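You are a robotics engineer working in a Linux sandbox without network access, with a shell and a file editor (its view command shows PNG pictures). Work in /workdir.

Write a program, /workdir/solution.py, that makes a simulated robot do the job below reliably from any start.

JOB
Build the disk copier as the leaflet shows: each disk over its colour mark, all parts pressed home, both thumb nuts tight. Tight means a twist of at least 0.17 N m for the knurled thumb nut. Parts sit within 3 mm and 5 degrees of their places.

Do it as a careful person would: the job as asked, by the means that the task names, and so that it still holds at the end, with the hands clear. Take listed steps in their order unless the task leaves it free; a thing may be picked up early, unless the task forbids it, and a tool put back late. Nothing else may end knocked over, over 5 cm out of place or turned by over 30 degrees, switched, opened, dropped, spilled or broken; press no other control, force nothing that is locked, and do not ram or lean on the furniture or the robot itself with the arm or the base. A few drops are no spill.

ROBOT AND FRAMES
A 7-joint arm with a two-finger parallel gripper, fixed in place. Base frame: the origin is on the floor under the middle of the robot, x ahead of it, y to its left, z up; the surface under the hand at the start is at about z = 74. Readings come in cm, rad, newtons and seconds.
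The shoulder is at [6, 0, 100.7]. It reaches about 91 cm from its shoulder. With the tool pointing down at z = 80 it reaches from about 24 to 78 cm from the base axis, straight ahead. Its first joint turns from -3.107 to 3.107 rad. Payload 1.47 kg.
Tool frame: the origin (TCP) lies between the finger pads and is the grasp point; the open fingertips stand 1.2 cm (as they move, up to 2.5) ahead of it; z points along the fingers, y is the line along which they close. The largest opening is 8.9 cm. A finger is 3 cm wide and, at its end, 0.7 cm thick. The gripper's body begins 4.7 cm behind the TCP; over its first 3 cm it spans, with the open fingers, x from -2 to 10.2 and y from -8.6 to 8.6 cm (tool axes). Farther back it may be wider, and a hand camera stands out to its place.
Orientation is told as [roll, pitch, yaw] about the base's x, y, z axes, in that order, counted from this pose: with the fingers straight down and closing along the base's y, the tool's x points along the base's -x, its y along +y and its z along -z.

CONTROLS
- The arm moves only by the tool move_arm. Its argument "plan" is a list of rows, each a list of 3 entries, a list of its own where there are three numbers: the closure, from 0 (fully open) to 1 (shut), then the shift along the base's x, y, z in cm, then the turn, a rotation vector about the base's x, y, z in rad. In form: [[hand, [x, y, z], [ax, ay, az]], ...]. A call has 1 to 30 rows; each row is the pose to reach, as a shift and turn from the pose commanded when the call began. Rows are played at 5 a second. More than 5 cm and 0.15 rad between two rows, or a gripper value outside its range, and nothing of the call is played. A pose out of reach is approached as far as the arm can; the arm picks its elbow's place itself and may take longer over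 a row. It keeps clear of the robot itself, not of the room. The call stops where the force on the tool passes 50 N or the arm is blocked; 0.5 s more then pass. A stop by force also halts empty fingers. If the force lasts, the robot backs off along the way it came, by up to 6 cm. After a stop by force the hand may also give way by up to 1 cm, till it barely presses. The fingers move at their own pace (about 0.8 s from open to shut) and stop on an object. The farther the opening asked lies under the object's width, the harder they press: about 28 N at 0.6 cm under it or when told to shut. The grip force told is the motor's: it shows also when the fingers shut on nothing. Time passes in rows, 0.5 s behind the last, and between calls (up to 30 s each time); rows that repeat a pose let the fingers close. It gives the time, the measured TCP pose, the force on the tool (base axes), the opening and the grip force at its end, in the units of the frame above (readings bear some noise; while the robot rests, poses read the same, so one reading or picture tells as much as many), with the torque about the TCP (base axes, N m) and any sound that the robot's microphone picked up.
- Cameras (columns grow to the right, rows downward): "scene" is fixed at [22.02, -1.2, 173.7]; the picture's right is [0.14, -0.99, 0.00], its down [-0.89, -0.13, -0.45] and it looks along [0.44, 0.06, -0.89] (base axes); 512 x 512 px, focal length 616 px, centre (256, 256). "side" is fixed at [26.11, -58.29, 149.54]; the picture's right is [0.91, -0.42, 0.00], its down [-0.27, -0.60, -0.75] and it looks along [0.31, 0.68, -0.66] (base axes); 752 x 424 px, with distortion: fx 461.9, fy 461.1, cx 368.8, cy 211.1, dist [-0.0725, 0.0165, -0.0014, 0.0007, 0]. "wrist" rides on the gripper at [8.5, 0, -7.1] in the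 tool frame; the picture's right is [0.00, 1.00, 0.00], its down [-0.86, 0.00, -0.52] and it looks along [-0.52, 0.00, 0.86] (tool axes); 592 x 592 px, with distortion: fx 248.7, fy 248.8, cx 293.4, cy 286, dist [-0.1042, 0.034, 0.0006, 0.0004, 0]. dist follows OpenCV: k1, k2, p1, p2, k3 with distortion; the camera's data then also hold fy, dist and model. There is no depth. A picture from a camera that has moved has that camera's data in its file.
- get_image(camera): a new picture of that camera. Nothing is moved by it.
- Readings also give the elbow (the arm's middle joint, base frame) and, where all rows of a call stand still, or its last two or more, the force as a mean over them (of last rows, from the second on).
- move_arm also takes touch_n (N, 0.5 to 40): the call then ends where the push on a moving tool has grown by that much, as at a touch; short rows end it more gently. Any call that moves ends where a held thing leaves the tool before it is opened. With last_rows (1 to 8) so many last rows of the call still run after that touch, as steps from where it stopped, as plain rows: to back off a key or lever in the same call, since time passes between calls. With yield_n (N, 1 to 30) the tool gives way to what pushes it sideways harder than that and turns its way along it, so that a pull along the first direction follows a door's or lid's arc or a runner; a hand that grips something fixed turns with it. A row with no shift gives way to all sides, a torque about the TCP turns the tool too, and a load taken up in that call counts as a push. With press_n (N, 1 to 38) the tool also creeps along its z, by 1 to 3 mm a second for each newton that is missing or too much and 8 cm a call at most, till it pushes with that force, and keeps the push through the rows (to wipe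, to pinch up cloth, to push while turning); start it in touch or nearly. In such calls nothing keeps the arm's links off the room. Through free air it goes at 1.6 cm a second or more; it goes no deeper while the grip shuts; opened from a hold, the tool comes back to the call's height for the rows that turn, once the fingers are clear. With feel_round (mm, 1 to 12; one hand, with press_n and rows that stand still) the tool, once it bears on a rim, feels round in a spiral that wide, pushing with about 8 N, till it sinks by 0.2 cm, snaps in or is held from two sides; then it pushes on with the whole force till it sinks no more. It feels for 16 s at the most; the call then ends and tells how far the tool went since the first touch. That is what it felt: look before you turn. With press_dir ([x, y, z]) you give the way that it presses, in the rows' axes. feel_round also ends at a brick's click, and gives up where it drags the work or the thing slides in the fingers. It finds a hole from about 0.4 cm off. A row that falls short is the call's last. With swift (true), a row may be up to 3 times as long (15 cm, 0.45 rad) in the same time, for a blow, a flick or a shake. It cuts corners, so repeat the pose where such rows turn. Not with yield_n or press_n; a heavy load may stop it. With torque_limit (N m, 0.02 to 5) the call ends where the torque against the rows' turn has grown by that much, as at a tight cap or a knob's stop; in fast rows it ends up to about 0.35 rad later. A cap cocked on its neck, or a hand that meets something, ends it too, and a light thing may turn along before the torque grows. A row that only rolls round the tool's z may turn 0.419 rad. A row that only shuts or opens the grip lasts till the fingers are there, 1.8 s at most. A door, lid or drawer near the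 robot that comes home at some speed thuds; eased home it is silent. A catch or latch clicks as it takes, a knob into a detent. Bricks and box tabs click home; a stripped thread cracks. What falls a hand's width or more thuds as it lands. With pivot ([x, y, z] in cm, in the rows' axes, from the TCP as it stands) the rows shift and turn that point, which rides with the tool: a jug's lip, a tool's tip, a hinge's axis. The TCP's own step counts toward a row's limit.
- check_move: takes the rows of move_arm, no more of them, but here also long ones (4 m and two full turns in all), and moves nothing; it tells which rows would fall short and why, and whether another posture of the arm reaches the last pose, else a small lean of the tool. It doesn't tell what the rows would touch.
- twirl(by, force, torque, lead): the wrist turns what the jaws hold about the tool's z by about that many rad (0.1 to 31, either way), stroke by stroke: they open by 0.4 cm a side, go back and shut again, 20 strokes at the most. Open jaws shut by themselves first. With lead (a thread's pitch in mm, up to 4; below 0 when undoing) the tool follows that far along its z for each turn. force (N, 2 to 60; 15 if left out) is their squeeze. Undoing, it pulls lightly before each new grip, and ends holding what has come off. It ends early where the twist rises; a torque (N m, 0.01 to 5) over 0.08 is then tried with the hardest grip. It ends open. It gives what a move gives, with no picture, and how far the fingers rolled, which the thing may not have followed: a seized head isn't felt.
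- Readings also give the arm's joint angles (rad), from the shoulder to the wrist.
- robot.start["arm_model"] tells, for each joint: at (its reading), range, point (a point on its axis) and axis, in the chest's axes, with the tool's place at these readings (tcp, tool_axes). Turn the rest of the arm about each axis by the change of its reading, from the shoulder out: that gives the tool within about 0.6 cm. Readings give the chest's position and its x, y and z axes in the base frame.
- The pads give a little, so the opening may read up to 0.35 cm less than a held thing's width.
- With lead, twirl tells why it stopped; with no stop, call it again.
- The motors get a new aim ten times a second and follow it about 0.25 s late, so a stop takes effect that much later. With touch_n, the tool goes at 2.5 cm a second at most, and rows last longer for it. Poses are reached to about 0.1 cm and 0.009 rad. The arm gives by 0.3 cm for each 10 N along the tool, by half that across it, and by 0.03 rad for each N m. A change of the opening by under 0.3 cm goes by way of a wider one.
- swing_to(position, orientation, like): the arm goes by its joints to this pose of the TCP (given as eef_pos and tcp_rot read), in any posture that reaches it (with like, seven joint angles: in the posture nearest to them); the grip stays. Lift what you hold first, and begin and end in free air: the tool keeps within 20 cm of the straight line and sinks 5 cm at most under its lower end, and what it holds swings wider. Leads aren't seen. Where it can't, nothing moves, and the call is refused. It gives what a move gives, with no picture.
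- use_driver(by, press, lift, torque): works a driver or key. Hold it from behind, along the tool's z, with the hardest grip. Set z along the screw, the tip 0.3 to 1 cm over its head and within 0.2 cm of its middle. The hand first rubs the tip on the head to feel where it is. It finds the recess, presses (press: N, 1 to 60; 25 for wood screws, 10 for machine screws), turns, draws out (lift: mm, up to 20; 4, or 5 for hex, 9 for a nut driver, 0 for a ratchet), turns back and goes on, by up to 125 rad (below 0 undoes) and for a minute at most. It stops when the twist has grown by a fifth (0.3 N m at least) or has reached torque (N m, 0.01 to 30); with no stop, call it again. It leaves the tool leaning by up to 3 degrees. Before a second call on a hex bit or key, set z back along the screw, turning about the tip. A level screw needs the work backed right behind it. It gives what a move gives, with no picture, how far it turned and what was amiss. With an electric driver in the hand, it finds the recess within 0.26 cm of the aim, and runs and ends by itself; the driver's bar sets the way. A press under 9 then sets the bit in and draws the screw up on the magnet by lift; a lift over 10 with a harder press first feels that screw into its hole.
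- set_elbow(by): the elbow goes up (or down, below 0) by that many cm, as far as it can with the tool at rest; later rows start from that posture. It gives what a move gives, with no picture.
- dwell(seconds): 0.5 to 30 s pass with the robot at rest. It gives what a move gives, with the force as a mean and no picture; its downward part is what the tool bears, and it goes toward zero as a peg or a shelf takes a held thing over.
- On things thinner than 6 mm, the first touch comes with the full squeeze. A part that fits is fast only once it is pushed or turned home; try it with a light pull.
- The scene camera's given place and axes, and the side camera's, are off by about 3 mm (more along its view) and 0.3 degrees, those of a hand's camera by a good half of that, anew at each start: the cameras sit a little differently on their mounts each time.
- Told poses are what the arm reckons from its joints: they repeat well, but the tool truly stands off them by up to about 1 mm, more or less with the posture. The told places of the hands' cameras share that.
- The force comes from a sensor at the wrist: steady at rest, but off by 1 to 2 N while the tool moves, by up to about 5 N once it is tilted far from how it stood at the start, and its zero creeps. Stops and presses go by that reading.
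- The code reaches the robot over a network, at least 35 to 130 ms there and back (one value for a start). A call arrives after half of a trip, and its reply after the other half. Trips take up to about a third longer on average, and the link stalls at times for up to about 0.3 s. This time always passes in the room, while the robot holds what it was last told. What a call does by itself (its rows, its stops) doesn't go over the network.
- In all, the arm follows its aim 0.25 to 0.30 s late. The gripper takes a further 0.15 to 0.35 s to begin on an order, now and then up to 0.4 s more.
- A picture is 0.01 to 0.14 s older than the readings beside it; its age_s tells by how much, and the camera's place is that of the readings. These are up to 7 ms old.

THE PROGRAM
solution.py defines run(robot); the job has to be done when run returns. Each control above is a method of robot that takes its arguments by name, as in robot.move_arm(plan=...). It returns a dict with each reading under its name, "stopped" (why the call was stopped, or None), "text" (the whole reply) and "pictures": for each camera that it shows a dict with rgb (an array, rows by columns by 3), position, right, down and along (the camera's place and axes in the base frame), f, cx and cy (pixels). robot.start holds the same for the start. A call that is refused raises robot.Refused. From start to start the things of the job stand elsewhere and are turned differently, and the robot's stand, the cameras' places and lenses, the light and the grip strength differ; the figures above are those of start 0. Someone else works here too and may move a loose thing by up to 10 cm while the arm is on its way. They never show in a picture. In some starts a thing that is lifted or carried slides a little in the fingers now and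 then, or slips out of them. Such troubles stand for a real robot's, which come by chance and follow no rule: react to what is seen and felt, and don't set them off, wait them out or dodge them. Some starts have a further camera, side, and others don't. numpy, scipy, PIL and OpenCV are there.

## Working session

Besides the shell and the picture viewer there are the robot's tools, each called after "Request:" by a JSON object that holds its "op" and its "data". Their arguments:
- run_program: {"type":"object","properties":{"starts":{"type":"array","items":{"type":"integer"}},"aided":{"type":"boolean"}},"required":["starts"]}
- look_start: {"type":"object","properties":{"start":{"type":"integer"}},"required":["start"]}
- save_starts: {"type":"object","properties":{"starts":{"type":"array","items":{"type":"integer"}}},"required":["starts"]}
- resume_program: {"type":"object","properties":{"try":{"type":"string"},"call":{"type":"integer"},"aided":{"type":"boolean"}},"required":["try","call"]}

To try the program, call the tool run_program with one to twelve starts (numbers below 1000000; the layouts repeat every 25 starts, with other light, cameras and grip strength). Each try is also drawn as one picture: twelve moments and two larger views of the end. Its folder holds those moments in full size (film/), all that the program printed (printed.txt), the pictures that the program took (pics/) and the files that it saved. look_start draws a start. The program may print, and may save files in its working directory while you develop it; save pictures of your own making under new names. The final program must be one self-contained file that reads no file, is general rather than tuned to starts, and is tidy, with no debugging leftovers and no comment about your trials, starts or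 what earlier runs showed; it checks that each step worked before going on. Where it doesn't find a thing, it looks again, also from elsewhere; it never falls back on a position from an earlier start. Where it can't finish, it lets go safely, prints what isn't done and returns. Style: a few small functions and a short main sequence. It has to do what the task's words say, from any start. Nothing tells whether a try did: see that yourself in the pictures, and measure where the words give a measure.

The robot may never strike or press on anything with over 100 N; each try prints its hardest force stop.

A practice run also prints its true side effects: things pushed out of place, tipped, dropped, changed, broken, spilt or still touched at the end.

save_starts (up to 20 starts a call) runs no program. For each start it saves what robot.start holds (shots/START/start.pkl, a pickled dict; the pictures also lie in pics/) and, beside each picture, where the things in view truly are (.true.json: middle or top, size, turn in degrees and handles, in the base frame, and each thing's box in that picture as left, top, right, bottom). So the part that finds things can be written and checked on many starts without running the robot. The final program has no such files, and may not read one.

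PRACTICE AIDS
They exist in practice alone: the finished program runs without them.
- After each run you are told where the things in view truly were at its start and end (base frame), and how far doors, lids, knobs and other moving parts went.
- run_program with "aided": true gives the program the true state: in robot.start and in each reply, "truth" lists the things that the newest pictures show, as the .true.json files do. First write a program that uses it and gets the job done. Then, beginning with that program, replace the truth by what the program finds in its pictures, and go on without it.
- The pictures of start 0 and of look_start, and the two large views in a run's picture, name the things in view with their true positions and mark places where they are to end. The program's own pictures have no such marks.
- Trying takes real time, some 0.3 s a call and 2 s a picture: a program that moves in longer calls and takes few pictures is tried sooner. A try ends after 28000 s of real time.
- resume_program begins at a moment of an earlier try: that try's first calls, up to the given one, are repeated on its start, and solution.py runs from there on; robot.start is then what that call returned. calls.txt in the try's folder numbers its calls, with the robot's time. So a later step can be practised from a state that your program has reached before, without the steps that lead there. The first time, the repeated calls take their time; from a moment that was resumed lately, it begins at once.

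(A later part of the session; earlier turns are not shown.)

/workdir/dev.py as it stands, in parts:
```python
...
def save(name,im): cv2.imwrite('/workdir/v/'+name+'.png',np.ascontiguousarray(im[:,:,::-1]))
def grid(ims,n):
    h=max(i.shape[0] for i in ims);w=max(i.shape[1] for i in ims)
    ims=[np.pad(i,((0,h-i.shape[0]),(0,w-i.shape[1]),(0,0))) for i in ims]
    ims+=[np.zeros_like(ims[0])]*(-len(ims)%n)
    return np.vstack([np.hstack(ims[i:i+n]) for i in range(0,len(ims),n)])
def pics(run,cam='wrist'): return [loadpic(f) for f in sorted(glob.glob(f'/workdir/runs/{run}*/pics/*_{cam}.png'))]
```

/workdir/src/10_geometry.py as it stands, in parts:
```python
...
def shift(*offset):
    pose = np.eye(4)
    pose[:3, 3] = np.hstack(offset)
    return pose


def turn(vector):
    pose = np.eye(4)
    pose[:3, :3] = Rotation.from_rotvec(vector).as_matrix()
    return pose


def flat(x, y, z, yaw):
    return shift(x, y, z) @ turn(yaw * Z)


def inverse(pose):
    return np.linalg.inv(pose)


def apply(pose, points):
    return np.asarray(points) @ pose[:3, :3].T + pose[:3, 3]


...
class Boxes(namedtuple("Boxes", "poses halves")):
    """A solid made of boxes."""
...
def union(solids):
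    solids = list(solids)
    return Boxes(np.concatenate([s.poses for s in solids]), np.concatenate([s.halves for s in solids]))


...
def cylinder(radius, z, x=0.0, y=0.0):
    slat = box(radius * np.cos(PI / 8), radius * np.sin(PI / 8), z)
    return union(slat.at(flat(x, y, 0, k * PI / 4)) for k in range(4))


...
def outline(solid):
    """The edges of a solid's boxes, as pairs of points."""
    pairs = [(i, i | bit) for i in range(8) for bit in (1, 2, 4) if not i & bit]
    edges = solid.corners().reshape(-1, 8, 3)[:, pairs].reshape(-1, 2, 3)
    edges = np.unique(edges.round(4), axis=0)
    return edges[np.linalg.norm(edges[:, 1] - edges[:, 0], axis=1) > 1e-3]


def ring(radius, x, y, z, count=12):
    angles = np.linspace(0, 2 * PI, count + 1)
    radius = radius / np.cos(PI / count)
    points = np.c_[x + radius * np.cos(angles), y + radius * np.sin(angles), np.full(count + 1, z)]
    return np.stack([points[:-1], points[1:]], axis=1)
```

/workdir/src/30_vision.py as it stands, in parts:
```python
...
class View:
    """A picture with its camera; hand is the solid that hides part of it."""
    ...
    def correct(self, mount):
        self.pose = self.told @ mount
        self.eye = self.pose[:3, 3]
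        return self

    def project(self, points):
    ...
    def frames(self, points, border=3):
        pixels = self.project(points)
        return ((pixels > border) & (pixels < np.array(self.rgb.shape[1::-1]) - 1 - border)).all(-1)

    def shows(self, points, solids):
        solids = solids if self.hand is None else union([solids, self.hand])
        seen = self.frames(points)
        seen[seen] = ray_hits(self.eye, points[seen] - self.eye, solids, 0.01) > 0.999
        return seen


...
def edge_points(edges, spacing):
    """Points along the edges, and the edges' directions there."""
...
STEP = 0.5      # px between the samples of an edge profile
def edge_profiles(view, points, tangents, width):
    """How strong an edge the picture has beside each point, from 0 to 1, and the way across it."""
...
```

View /workdir/v/a.png

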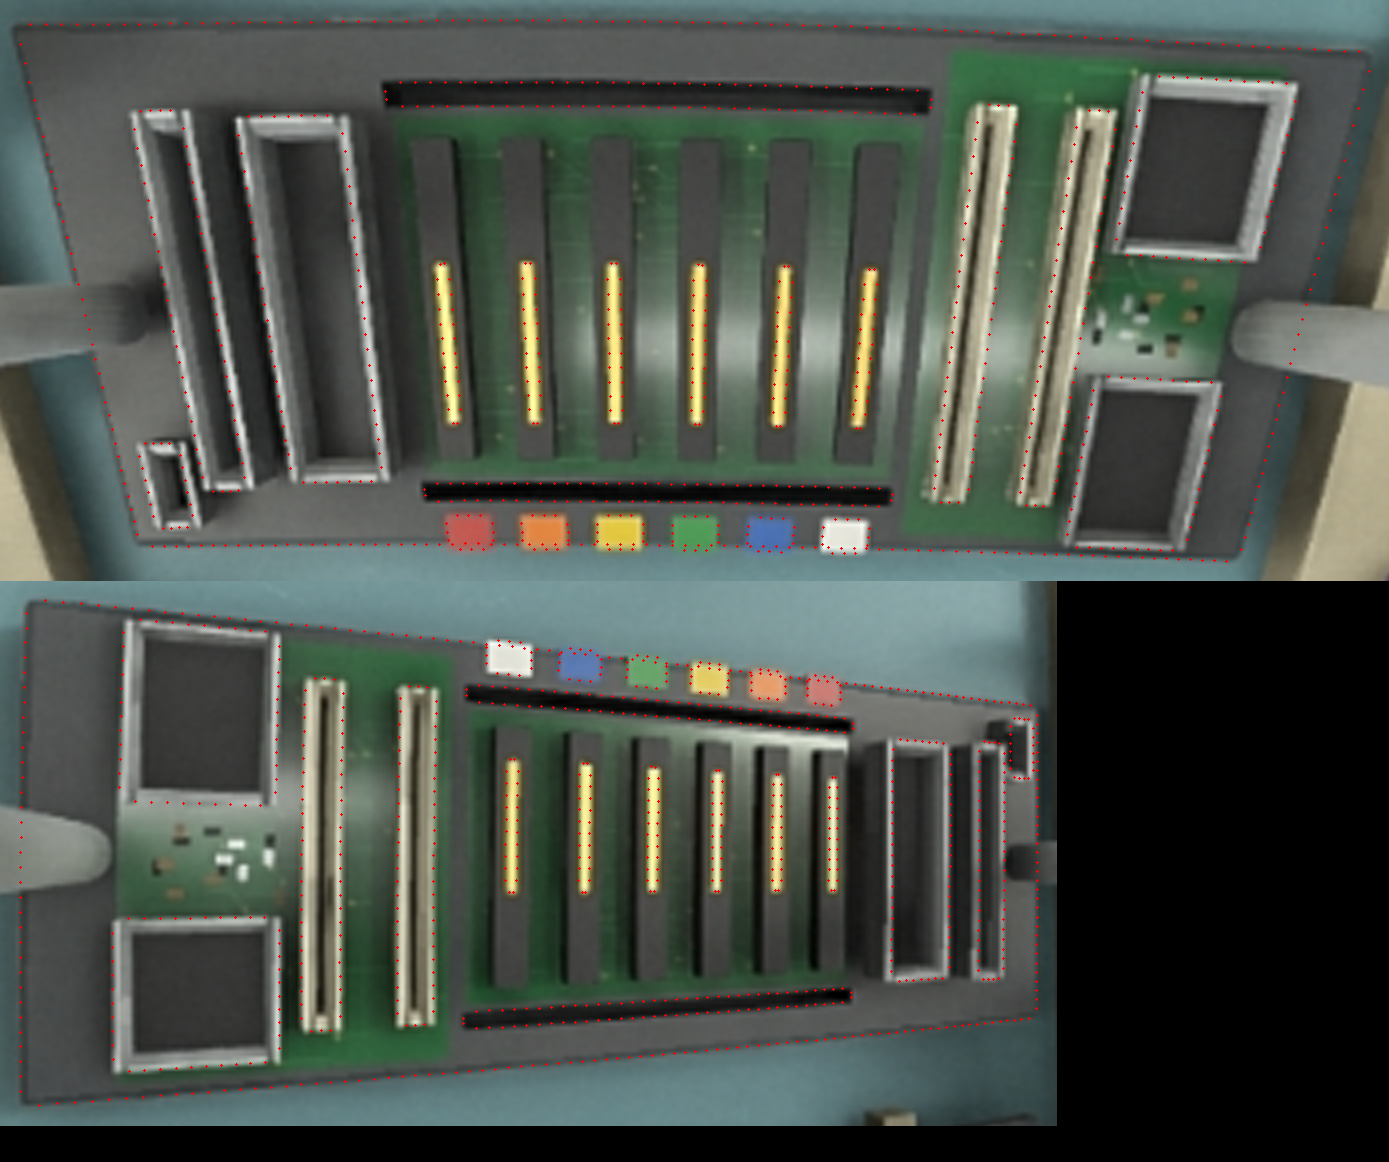

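```bash
cd /workdir
cat > src/20_parts.py <<'E'
# ---------------------------------------------------------------- the kit

# solid: what it fills; edges: what shows of it; grips: boxes with the axis to pinch them along;
# alike: the turns that leave it the same; colour: how it is told from its surroundings.
Shape = namedtuple("Shape", "solid edges grips alike colour", defaults=((), (np.eye(4),), None))
HALF_TURNS = [turn(k * PI * Z) for k in range(2)]
DISK_COLOURS = ("red", "orange", "yellow", "green", "blue", "white")
DISK_X = -5.05 + 1.7 * np.arange(6)
POST_X, POST_TOP, STUD_TOP = 12.0, 14.6, 15.9
BOARD, SLAB = 2.4, 1.8

# Where each part ends on the base: x, y, z of its underside, yaw, and the z at which it enters.
SEATS = {
    "power module": (9.8, -2.8, 2.45, 0, 2.95), "heat sink": (9.8, 2.8, 2.45, 0, 2.95),
    "outer memory": (7.5, 0, 2.5, 0, 3.1), "inner memory": (5.6, 0, 2.5, 0, 3.1),
    "fan": (-7.6, 0, 2.4, 0, 3.55),
    "boot stick": (-11.6, -3.5, 2.4, 0, 3.2), "dust filter": (-10.0, 0, 2.4, 0, 3.65),
    "back wall": (-0.8, 3.76, 1.4, 0, 2.4), "front wall": (-0.8, -3.76, 1.4, PI, 2.4),
    **{f"{c} disk": (x, 0, 2.7, 0, 10.2) for c, x in zip(DISK_COLOURS, DISK_X)},
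    "top bar": (0, 0, POST_TOP, 0, STUD_TOP),
    "left nut": (-POST_X, 0, POST_TOP + 0.6, 0, STUD_TOP), "right nut": (POST_X, 0, POST_TOP + 0.6, 0, STUD_TOP),
}


def edges_of(*solids):
    return np.concatenate([outline(s) for s in solids])


def patch(x, y, z, half_x, half_y):
    return box((x - half_x, x + half_x), (y - half_y, y + half_y), (z, z))


def base_shape():
    rims = [(9.8, 2.8, 2.95, 1.5, 1.5), (9.8, -2.8, 2.95, 1.4, 1.8), (7.5, 0, 3.07, 0.39, 3.7),
            (5.6, 0, 3.07, 0.39, 3.7), (-7.6, 0, 3.52, 1.0, 3.32), (-10.0, 0, 3.64, 0.48, 3.45),
            (-11.57, -3.47, 3.17, 0.47, 0.9)]
    marks = [patch(x, -4.68, BOARD, 0.52, 0.38) for x in DISK_X]
    tongues = [patch(x, -0.71, 2.92, 0.13, 1.53) for x in DISK_X]
    slots = [patch(-0.79, y, BOARD, 5.22, 0.21) for y in (-3.77, 3.77)]
    body = box(12.95, 4.96, (0, BOARD - 0.05))
    sockets = [box((x - a, x + a), (y - b, y + b), (0, z)) for x, y, z, a, b in rims]
    posts = [cylinder(r, (0, z), x) for x in (-POST_X, POST_X) for r, z in ((0.63, POST_TOP), (0.27, STUD_TOP))]
    rings = [ring(r, x, 0, z) for x in (-POST_X, POST_X) for r, z in ((0.6, POST_TOP), (0.15, STUD_TOP))]
    edges = edges_of(body, *marks, *tongues, *slots, *(patch(*rim) for rim in rims))
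    return Shape(union([body, *sockets, *posts]), np.concatenate([edges, *rings]))


def tabbed_shape(thick, wide, high, tab, top, colour, prints=()):
    """A plate with a tab on its upper edge."""
    body, lug = box(thick / 2, wide / 2, (0, high)), box(thick / 2, tab, (high, top))
    path = [(-wide / 2, 0), (-wide / 2, high), (tab[0], high), (tab[0], top), (tab[1], top), (tab[1], high),
            (wide / 2, high), (wide / 2, 0)]
    a, b = (np.c_[np.full(8, side * thick / 2), path] for side in (-1, 1))
    edges = [np.stack(pair, axis=1) for pair in ((a, b), (a, np.roll(a, 1, 0)), (b, np.roll(b, 1, 0)))]
    both = union([body, lug])
    return Shape(both, np.concatenate(edges + [outline(p) for p in prints]),
                 [(both, 0), (body, 1), (lug, 1)], colour=colour)


def disk_shape(colour):
    faces = [box((x, x), 3.15, (0, 9.2)) for x in (-0.48, 0.48)]
    return tabbed_shape(0.96, 7.0, 10.0, (-2.9, -0.6), 11.5, colour, faces + [box((0.48, 0.48), 2.6, (2.3, 8.4))])


def block_shape(x, y, z, colour, alike, prints=()):
    body = box(x / 2, y / 2, (0, z))
    return Shape(body, np.concatenate([outline(body), *prints]), [(body, axis) for axis in range(3)], alike, colour)


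def sink_shape():
    quarters = [turn(k * PI / 2 * Z) for k in range(4)]
    slits = union(box((1.2, 1.2), (y - 0.08, y + 0.08), (0.4, 2.0)) for y in (-0.78, -0.26, 0.26, 0.78))
    return block_shape(2.4, 2.4, 2.0, "gold", quarters, [outline(slits.at(q)) for q in quarters])


def memory_shape():
    card = box(0.06, 3.4, (0, 3.0))
    chips = [box(0.15, (y - 0.7, y + 0.7), (0.9, 2.6)) for y in (-2.5, -0.83, 0.83, 2.5)]
    body = box(0.15, 3.4, (0, 3.0))
    return Shape(union([card, *chips]), edges_of(card, *chips), [(body, 0), (card, 1)], colour="blue")


def wall_shape():
    plate = box(5.2, 0.2, (0, 8.8))
    ribs = [box((max(x - 0.3, -5.2), min(x + 0.3, 5.2)), (-0.6, -0.2), (1.2, 8.2)) for x in np.arange(-3, 4) * 1.7]
    return Shape(union([plate, *ribs]), outline(plate), [(box(5.2, (-0.6, 0.2), (0, 8.8)), 1)], colour="grey")


def nut_shape():
    rings = [ring(r, 0, 0, z, n) for z in (0, 1.0) for r, n in ((1.25, 16), (0.26, 6))]
    return Shape(cylinder(1.25, (0, 1.0)), np.concatenate(rings), [(box(1.25, 1.25, (0, 1.0)), 1)], colour="gold")


def slab_shape(*prints):
    body = box(7.3, 13.4, (0, SLAB))
    return Shape(body, edges_of(body, *prints))


SHAPES = {
    "base": base_shape(),
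    "rack": slab_shape(),
    "tray": slab_shape(patch(-4.4, 7.0, SLAB, 0.8, 3.05)),
    "power module": block_shape(2.2, 3.0, 1.8, "black", HALF_TURNS, [ring(0.42, 0, y, 1.8, 8) for y in (-0.7, 0.7)]),
    "heat sink": sink_shape(),
    "outer memory": memory_shape(), "inner memory": memory_shape(),
    "fan": block_shape(1.5, 6.0, 6.0, "black", HALF_TURNS),
    "boot stick": block_shape(0.8, 1.7, 4.5, "purple", [np.eye(4)]),
    "dust filter": tabbed_shape(0.5, 6.2, 6.2, (-1.1, 1.1), 7.8, "white"),
    "back wall": wall_shape(), "front wall": wall_shape(),
    **{f"{c} disk": disk_shape(c) for c in DISK_COLOURS},
    "top bar": block_shape(26.2, 4.8, 0.6, "dark", HALF_TURNS, [ring(0.35, x, 0, 0.6, 8) for x in (-POST_X, POST_X)]),
    "left nut": nut_shape(), "right nut": nut_shape(),
}

# The slots of the rack and the tray, in their frames.
DISK_SLOTS = [flat(x, 9.0, 0.4, 0) for x in 2.4 * (np.arange(6) - 2.5)]
SLOTS = {
    "back wall": ("rack", flat(0, 0.4, 0.4, 0)), "front wall": ("rack", flat(0, -5.1, 0.4, 0)),
    "dust filter": ("rack", flat(0, -11.0, 0.4, PI / 2)), "boot stick": ("tray", flat(-4.9, -9.4, 1.0, 0)),
    "inner memory": ("tray", flat(0.5, 7.1, 0.8, 0)), "outer memory": ("tray", flat(4.5, 7.1, 0.8, 0)),
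}


def fingertip(opening):
    """How far the fingertips stand ahead of the TCP."""
    return np.sqrt(5.14 ** 2 - (opening / 2 - 1) ** 2) - 2.59


def hand_solid(inner, outer=None):
    """The gripper and its camera in the tool frame, for all openings from inner to outer."""
    outer = inner if outer is None else outer
    tip, a, b = max(fingertip(inner), fingertip(outer)), inner / 2, outer / 2
    finger = union([box(1.5, (a, b + 0.7), (tip - 4.7, tip)), box(0.85, (a, b + 1.3), (tip - 4.7, tip - 0.95)),
                    box(1.4, (a, b + 1.7), (-5, tip - 3.9)), box(1.4, (a, b + 3.3), (-6, tip - 5.0)),
                    box(1.4, (a, 5.1 + 0.41 * outer), (-9, tip - 6.0))])
    body = [box((-2.1, 3.0), 5.2, (-7.7, -4.7)), box((-2.6, 3.2), 5.2, (-10, -7.7)), box((-3.1, 3.5), 5.0, (-12.5, -10)),
            box(3.75, 4.7, (-29, -12.5)), box((7.0, 10.8), 1.5, (-10.4, -6.4)), box((3, 8), 0.6, (-12.8, -9))]
    return union([finger, finger.at(turn(PI * Z)), *body])


E
cat >> src/30_vision.py <<'E'
Match = namedtuple("Match", "pose share count")      # share: of its edge points, how many were found


def twist(centre, amounts):
    """The motion by a shift and a turn about a centre."""
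    return shift(centre + amounts[:3]) @ turn(amounts[3:]) @ shift(-centre)


def loose(xy, yaw, z=0.02, lean=0.001):
    """How far off a standing thing's pose may be: one row for each way that it can move."""
    return np.diag([xy, xy, z, lean, lean, yaw])


def observe(views, points, tangents, solids, motions, scale):
    """Edge profiles at the points that show, and the px by which each of the motions carries them."""
    shown = [(view, view.shows(points, solids)) for view in views]
    shown = [(view, seen) for view, seen in shown if seen.any()]
    if not shown:
        return np.zeros((0, 25)), np.zeros((0, len(motions)))
    slides = [np.stack([view.project(points[seen] + 1e-3 * m[seen]) - view.project(points[seen]) for m in motions], 1)
              * 1e3 for view, seen in shown]
    spread = scale * np.percentile(np.linalg.norm(np.concatenate(slides), axis=(1, 2)), 80)
    width = int(np.clip(2 * spread / STEP, 12, 120))
    found = [edge_profiles(view, points[seen], tangents[seen], width) for view, seen in shown]
    return (np.concatenate([strength for strength, _ in found]),
            np.concatenate([np.einsum("nki,ni->nk", s, across) for s, (_, across) in zip(slides, found)]))


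def best_amounts(profiles, slopes, prior, scale):
    """A narrowing random search for the amounts of motion that bring most points on to edges."""
    random = np.random.default_rng(0)
    keep = random.permutation(len(profiles))[:900]
    support, slopes = profiles[keep] / (profiles[keep] + 0.15), slopes[keep] / STEP
    rows, middle = np.arange(len(support))[:, None], support.shape[1] // 2
    tries = np.zeros((1, len(prior)))
    for count, size in ((1500, 1.0), (500, 0.35), (300, 0.12), (200, 0.05)):
        blur = np.clip(0.2 * size * scale * np.median(np.linalg.norm(slopes, axis=1)), 0.6, 4)
        sharp = ndimage.gaussian_filter1d(support, blur, axis=1) - ndimage.gaussian_filter1d(support, 7, axis=1)
        sharp[:, [0, -1]] = 0
        fresh = tries[np.arange(count) % len(tries)] + size * scale * random.normal(size=(count, len(prior)))
        tries = np.concatenate([tries, fresh])
        places = np.clip(np.rint(slopes @ tries.T).astype(int) + middle, 0, 2 * middle)
        scores = sharp[rows, places].mean(0) * np.exp(-0.02 * ((tries + prior) ** 2).sum(1))
        tries = tries[np.argsort(-scores)[:12]]
    return tries[0]


def nearest_edges(profiles):
    """For each profile, how many px off its nearest clear edge lies, and how clear it is."""
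    offsets = (np.arange(profiles.shape[1]) - profiles.shape[1] // 2) * STEP
    peaks = np.where(profiles >= ndimage.maximum_filter1d(profiles, 3, axis=1), profiles / (profiles + 0.15), 0)
    at = np.clip((peaks * np.exp(-offsets ** 2 / 4.5)).argmax(1), 1, len(offsets) - 2)
    rows = np.arange(len(profiles))
    a, b, c = (profiles[rows, at + k] for k in (-1, 0, 1))
    fine = np.clip((a - c) / (2 * (a - 2 * b + c) - 1e-9), -1, 1)
    return offsets[at] + fine * STEP, np.clip((b - 0.03) / 0.07, 0, 1)


def polish(offsets, weights, slopes, prior):
    """Robust least squares for the amounts of motion that close the offsets."""
    amounts = np.zeros(len(prior))
    for _ in range(8):
        w = weights / (1 + ((offsets - slopes @ amounts) / 0.6) ** 2)
        amounts = np.linalg.solve(slopes.T @ (w[:, None] * slopes) + 4 * np.eye(len(prior)),
                                  slopes.T @ (w * offsets) - 4 * prior)
    return amounts


def fit(shape, pose, views, others, doubt, centre=None, searches=(1.0, 0.3)):
    """Moves a shape, within the doubt about its pose, till its edges lie on those of the views."""
    length = np.linalg.norm(shape.edges[:, 1] - shape.edges[:, 0], axis=1).sum()
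    points, tangents = edge_points(shape.edges, np.clip(length / 500, 0.2, 0.6))
    centre = apply(pose, middle_of(shape)) if centre is None else centre
    total, now = np.zeros(len(doubt)), pose
    for scale in (*searches, 0, 0):
        world = apply(now, points)
        motions = [way[:3] + np.cross(way[3:], world - centre) for way in doubt]
        profiles, slopes = observe(views, world, tangents @ now[:3, :3].T, union([others, shape.solid.at(now)]),
                                   motions, scale)
        if len(profiles) < 12:
            return Match(pose, 0.0, 0)
        if scale:
            total += best_amounts(profiles, slopes, total, scale)
        else:
            offsets, weights = nearest_edges(profiles)
            amounts = polish(offsets, weights, slopes, total)
            total += amounts
        now = twist(centre, total @ doubt) @ pose
    return Match(now, float((weights * np.exp(-(offsets - slopes @ amounts) ** 2 / 1.0)).mean()), len(weights))


def middle_of(shape):
    corners = shape.solid.corners()
    return (corners.min(0) + corners.max(0)) / 2


E
cat > build.sh <<'E'
#!/bin/sh
cd /workdir; cat src/[0-9]*.py > copier.py
E
chmod +x build.sh; ./build.sh; cat > ov.py <<'E'
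from copier import *
import dev
def overlay(v,shape,pose,others=None,n=420,pad=1.25):
    p,t=edge_points(shape.edges,.25); p=apply(pose,p); s=shape.solid.at(pose)
    ok=v.shows(p,s if others is None else union([s,others]))
    u=v.project(p); c=(u.min(0)+u.max(0))/2; r=min(300,max(np.ptp(u,axis=0).max()/2*pad,12)); k=n/2/r
    im=cv2.warpAffine(v.rgb.astype(np.uint8),np.array([[k,0,n/2-k*c[0]],[0,k,n/2-k*c[1]]]),(n,n),flags=cv2.INTER_CUBIC)
    for a in ((u[ok]-c)*k+n/2).round().astype(int): cv2.circle(im,tuple(a.tolist()),1,(255,0,60),-1)
    return im
def show(T): return np.r_[T[:3,3],np.degrees(Rotation.from_matrix(T[:3,:3]).as_euler('xyz'))].round(2).tolist()
E
cat > t1.py <<'E'
from ov import *
import time
V=[]
for p in dev.pics('005'):
    v=View(p); tool=v.told@inverse(np.array([[0,-.8563,-.5165,8.5],[1,0,0,0],[0,-.5165,.8563,-7.03],[0,0,0,1]])); v.hand=hand_solid(8.88); v.hand=Boxes(v.hand.poses[:-2],v.hand.halves[:-2]).at(tool)
    V.append(v.correct(shift(.034,-.05,-.22)@turn([.003,.001,.002])))
D=np.radians
W={'base':flat(63.87,3.52,74,D(-90.6)),'rack':flat(60.9,26.7,74,D(-88)),'tray':flat(67.3,-18.6,74,D(-89)),'top bar':flat(74.8,4,75.2,D(-90)),'fan':flat(51.7,6.5,74,D(169)),'power module':flat(74,-28.9,74,D(73)),
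 'left nut':flat(56.6,-25.4,75.8,0),'right nut':flat(46.7,7,74,0),'heat sink':flat(79.2,6.5,75.2,D(32))@turn(PI/2*Y)@shift(0,0,-1)}
for n,(h,s) in SLOTS.items(): W[n]=W[h]@s
for c,s in zip('orange white green red blue yellow'.split(),DISK_SLOTS): W[c+' disk']=W['rack']@s
out=[]
for n in W:
    o=union(SHAPES[k].solid.at(W[k]) for k in W if k!=n); c=apply(W[n],middle_of(SHAPES[n]))
    vs=sorted([v for v in V if v.frames(c) and v.project(c)[1]<400],key=lambda v:np.linalg.norm(v.eye-c))[:7]
    t=time.time(); m=fit(SHAPES[n],W[n],vs,o,loose(1 if 'nut' in n else .3,.05,.1,.01)); W[n]=m.pose
    h=SLOTS[n][0] if n in SLOTS else 'rack' if 'disk' in n else None
    print(n,show(inverse(W[h])@m.pose if h else m.pose),round(m.share,2),m.count,round(time.time()-t,2))
    if n in ('base','fan','power module','left nut','heat sink','back wall','dust filter','boot stick','inner memory','yellow disk','top bar','tray'): out.append(overlay(vs[1 if n in('base','yellow disk') else 0],SHAPES[n],m.pose,o))
dev.save('a',dev.grid(out,4))
E
python3 t1.py
```

```text
base [63.88, 3.51, 74.0, 0.06, 0.03, -90.59] 0.8 3132 0.75
rack [60.92, 26.71, 74.0, 0.06, 0.46, -88.58] 0.84 901 0.5
tray [67.32, -18.62, 73.97, 0.16, -0.22, -89.02] 0.76 1368 0.49
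top bar [74.8, 4.04, 75.08, -0.45, 0.01, -89.94] 0.77 2255 0.61
fan [51.61, 6.6, 73.88, 0.03, -0.73, 168.57] 0.67 1055 0.38
power module [73.99, -28.85, 73.93, 0.08, 0.24, 72.58] 0.85 643 0.21
left nut [57.46, -25.45, 75.87, 0.17, -0.26, 0.01] 0.75 423 0.15
right nut [47.44, 6.61, 74.0, -0.01, 0.0, -0.06] 0.11 142 0.11
heat sink [78.35, 6.01, 75.13, -35.08, 89.68, -3.54] 0.71 1628 0.53
back wall [-0.05, 0.46, 0.37, 0.55, -0.52, 0.18] 0.78 1329 0.51
front wall [-0.03, -5.07, 0.33, 0.36, -0.52, 0.16] 0.84 1231 0.51
dust filter [0.02, -11.06, 0.28, -0.82, 0.32, 90.5] 0.72 972 0.38
boot stick [-4.91, -9.44, 0.91, -0.09, 0.02, -0.66] 0.6 416 0.14
inner memory [0.55, 7.05, 0.73, -0.1, 0.55, 0.06] 0.61 1183 0.54
outer memory [4.54, 7.05, 0.68, -0.19, 0.44, -0.05] 0.64 958 0.49
orange disk [-6.02, 8.97, 0.29, 0.03, -0.46, 0.03] 0.66 1065 0.55
white disk [-3.62, 8.97, 0.36, 0.09, -0.28, -0.16] 0.62 1222 0.56
green disk [-1.2, 8.94, 0.36, -0.17, -0.55, -0.25] 0.64 1324 0.53
red disk [1.14, 8.98, 0.39, 0.04, -0.34, -0.15] 0.68 1148 0.51
blue disk [3.54, 8.93, 0.46, -0.14, -0.33, -0.34] 0.64 1225 0.52
yellow disk [5.97, 8.95, 0.46, -0.11, -0.58, -0.27] 0.63 1390 0.39
```

View /workdir/v/a.png

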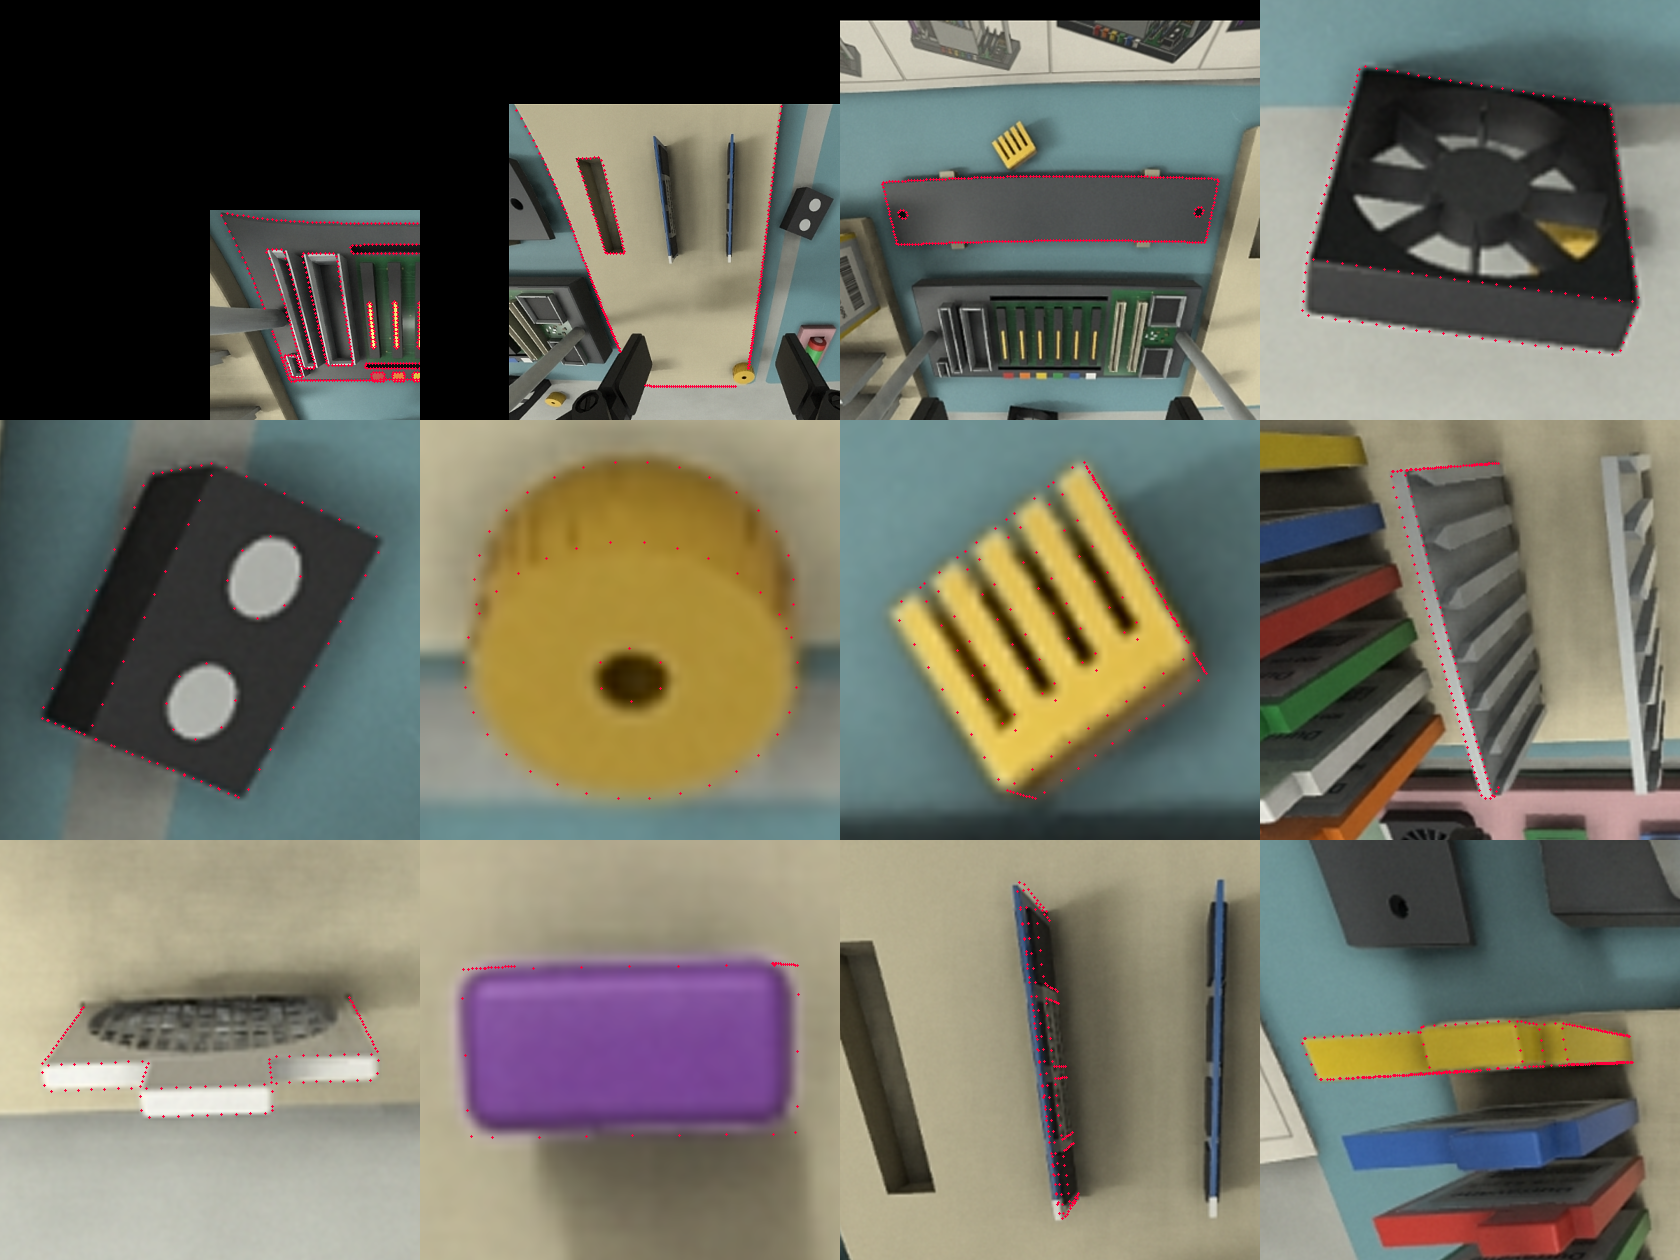

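```bash
cd /workdir; ls; cat build.sh; cat src/10_geometry.py
```

```text
__pycache__
b0.pkl
ba.py
build.sh
cal0.pkl
copier.py
dev.py
ex.py
fitb.py
m0.py
ov.py
pics
runs
shots
solution.py
src
start0
t1.py
tr.py
v
#!/bin/sh
cd /workdir; cat src/[0-9]*.py > copier.py
"""Builds the disk copier: finds the parts, fits them in the leaflet's order, tightens the nuts.

Lengths are in cm, angles in rad. A pose is a 4 x 4 matrix; a part's frame has its origin in the
middle of its underside and the axes of the copier's base when the part is fitted.
"""
import itertools
from collections import namedtuple

import cv2
import numpy as np
from scipy import ndimage
from scipy.spatial.transform import Rotation

PI = np.pi
X, Y, Z = np.eye(3)
DOWN = np.diag([-1.0, 1.0, -1.0, 1.0])


class Trouble(Exception):
    """A step did not work."""


# ---------------------------------------------------------------- geometry

def shift(*offset):
    pose = np.eye(4)
    pose[:3, 3] = np.hstack(offset)
    return pose


def turn(vector):
    pose = np.eye(4)
    pose[:3, :3] = Rotation.from_rotvec(vector).as_matrix()
    return pose


def flat(x, y, z, yaw):
    return shift(x, y, z) @ turn(yaw * Z)


def inverse(pose):
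    return np.linalg.inv(pose)


def apply(pose, points):
    return np.asarray(points) @ pose[:3, :3].T + pose[:3, 3]


def unit(vectors):
    return vectors / (np.linalg.norm(vectors, axis=-1, keepdims=True) + 1e-12)


def rotation_between(a, b):
    return Rotation.from_matrix(b[..., :3, :3] @ np.swapaxes(a[..., :3, :3], -1, -2)).as_rotvec()


def heading(vector):
    return np.arctan2(vector[..., 1], vector[..., 0])


def wrap(angle):
    return (angle + PI) % (2 * PI) - PI


class Boxes(namedtuple("Boxes", "poses halves")):
    """A solid made of boxes."""

    def at(self, pose):
        return Boxes(pose @ self.poses, self.halves)

    def corners(self):
        signs = np.array(list(itertools.product((-1, 1), repeat=3)))
        local = signs * self.halves[:, None]
        return (local @ self.poses[:, :3, :3].swapaxes(1, 2) + self.poses[:, None, :3, 3]).reshape(-1, 3)


def union(solids):
    solids = list(solids)
    return Boxes(np.concatenate([s.poses for s in solids]), np.concatenate([s.halves for s in solids]))


def box(x, y, z):
    """The box that spans three ranges; a single number stands for the range from minus it to it."""
    spans = np.array([(-r, r) if np.isscalar(r) else sorted(r) for r in (x, y, z)], float)
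    return Boxes(shift(spans.mean(1))[None], np.diff(spans).T / 2)


def cylinder(radius, z, x=0.0, y=0.0):
    slat = box(radius * np.cos(PI / 8), radius * np.sin(PI / 8), z)
    return union(slat.at(flat(x, y, 0, k * PI / 4)) for k in range(4))


def gap(poses, halves, others, reach=1.5):
    """For each of n placings of a solid, given as (n, m, 4, 4) poses, its distance from others."""
    offset = poses[:, :, None, :3, 3] - others.poses[:, :3, 3]
    local = np.einsum("nmoi,oij->nmoj", offset, others.poses[:, :3, :3])
    outside = np.linalg.norm(np.maximum(abs(local) - others.halves, 0), axis=-1)
    n, m, o = np.nonzero(outside < np.linalg.norm(halves, axis=1)[:, None] + reach)
    a, b = poses[n, m, :3, :3].swapaxes(1, 2), others.poses[o, :3, :3].swapaxes(1, 2)
    axes = np.concatenate([a, b, unit(np.cross(a[:, :, None], b[:, None]).reshape(-1, 9, 3))], axis=1)
    apart = (abs(axes @ offset[n, m, o, :, None]) - abs(axes @ a.swapaxes(1, 2)) @ halves[m, :, None]
             - abs(axes @ b.swapaxes(1, 2)) @ others.halves[o, :, None])
    result = np.full(len(poses), reach)
    np.minimum.at(result, n, apart[..., 0].max(axis=1, initial=-99))
    return result


def ray_hits(origins, steps, solids, shrink=0.0):
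    """The share of each step at which it enters the first of the solids; inf where it meets none."""
    axes = solids.poses[:, :3, :3]
    start = np.einsum("...oi,oij->...oj", np.asarray(origins)[..., None, :] - solids.poses[:, :3, 3], axes)
    step = np.einsum("...i,oij->...oj", steps, axes) + 1e-12
    halves = np.maximum(solids.halves - shrink, 0)
    near, far = (-np.sign(step) * halves - start) / step, (np.sign(step) * halves - start) / step
    enter, leave = near.max(-1), far.min(-1)
    return np.where((enter < leave) & (enter > 0), enter, np.inf).min(-1)


def outline(solid):
    """The edges of a solid's boxes, as pairs of points."""
    pairs = [(i, i | bit) for i in range(8) for bit in (1, 2, 4) if not i & bit]
    edges = solid.corners().reshape(-1, 8, 3)[:, pairs].reshape(-1, 2, 3)
    edges = np.unique(edges.round(4), axis=0)
    return edges[np.linalg.norm(edges[:, 1] - edges[:, 0], axis=1) > 1e-3]


def ring(radius, x, y, z, count=12):
    angles = np.linspace(0, 2 * PI, count + 1)
    radius = radius / np.cos(PI / count)
    points = np.c_[x + radius * np.cos(angles), y + radius * np.sin(angles), np.full(count + 1, z)]
    return np.stack([points[:-1], points[1:]], axis=1)
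```

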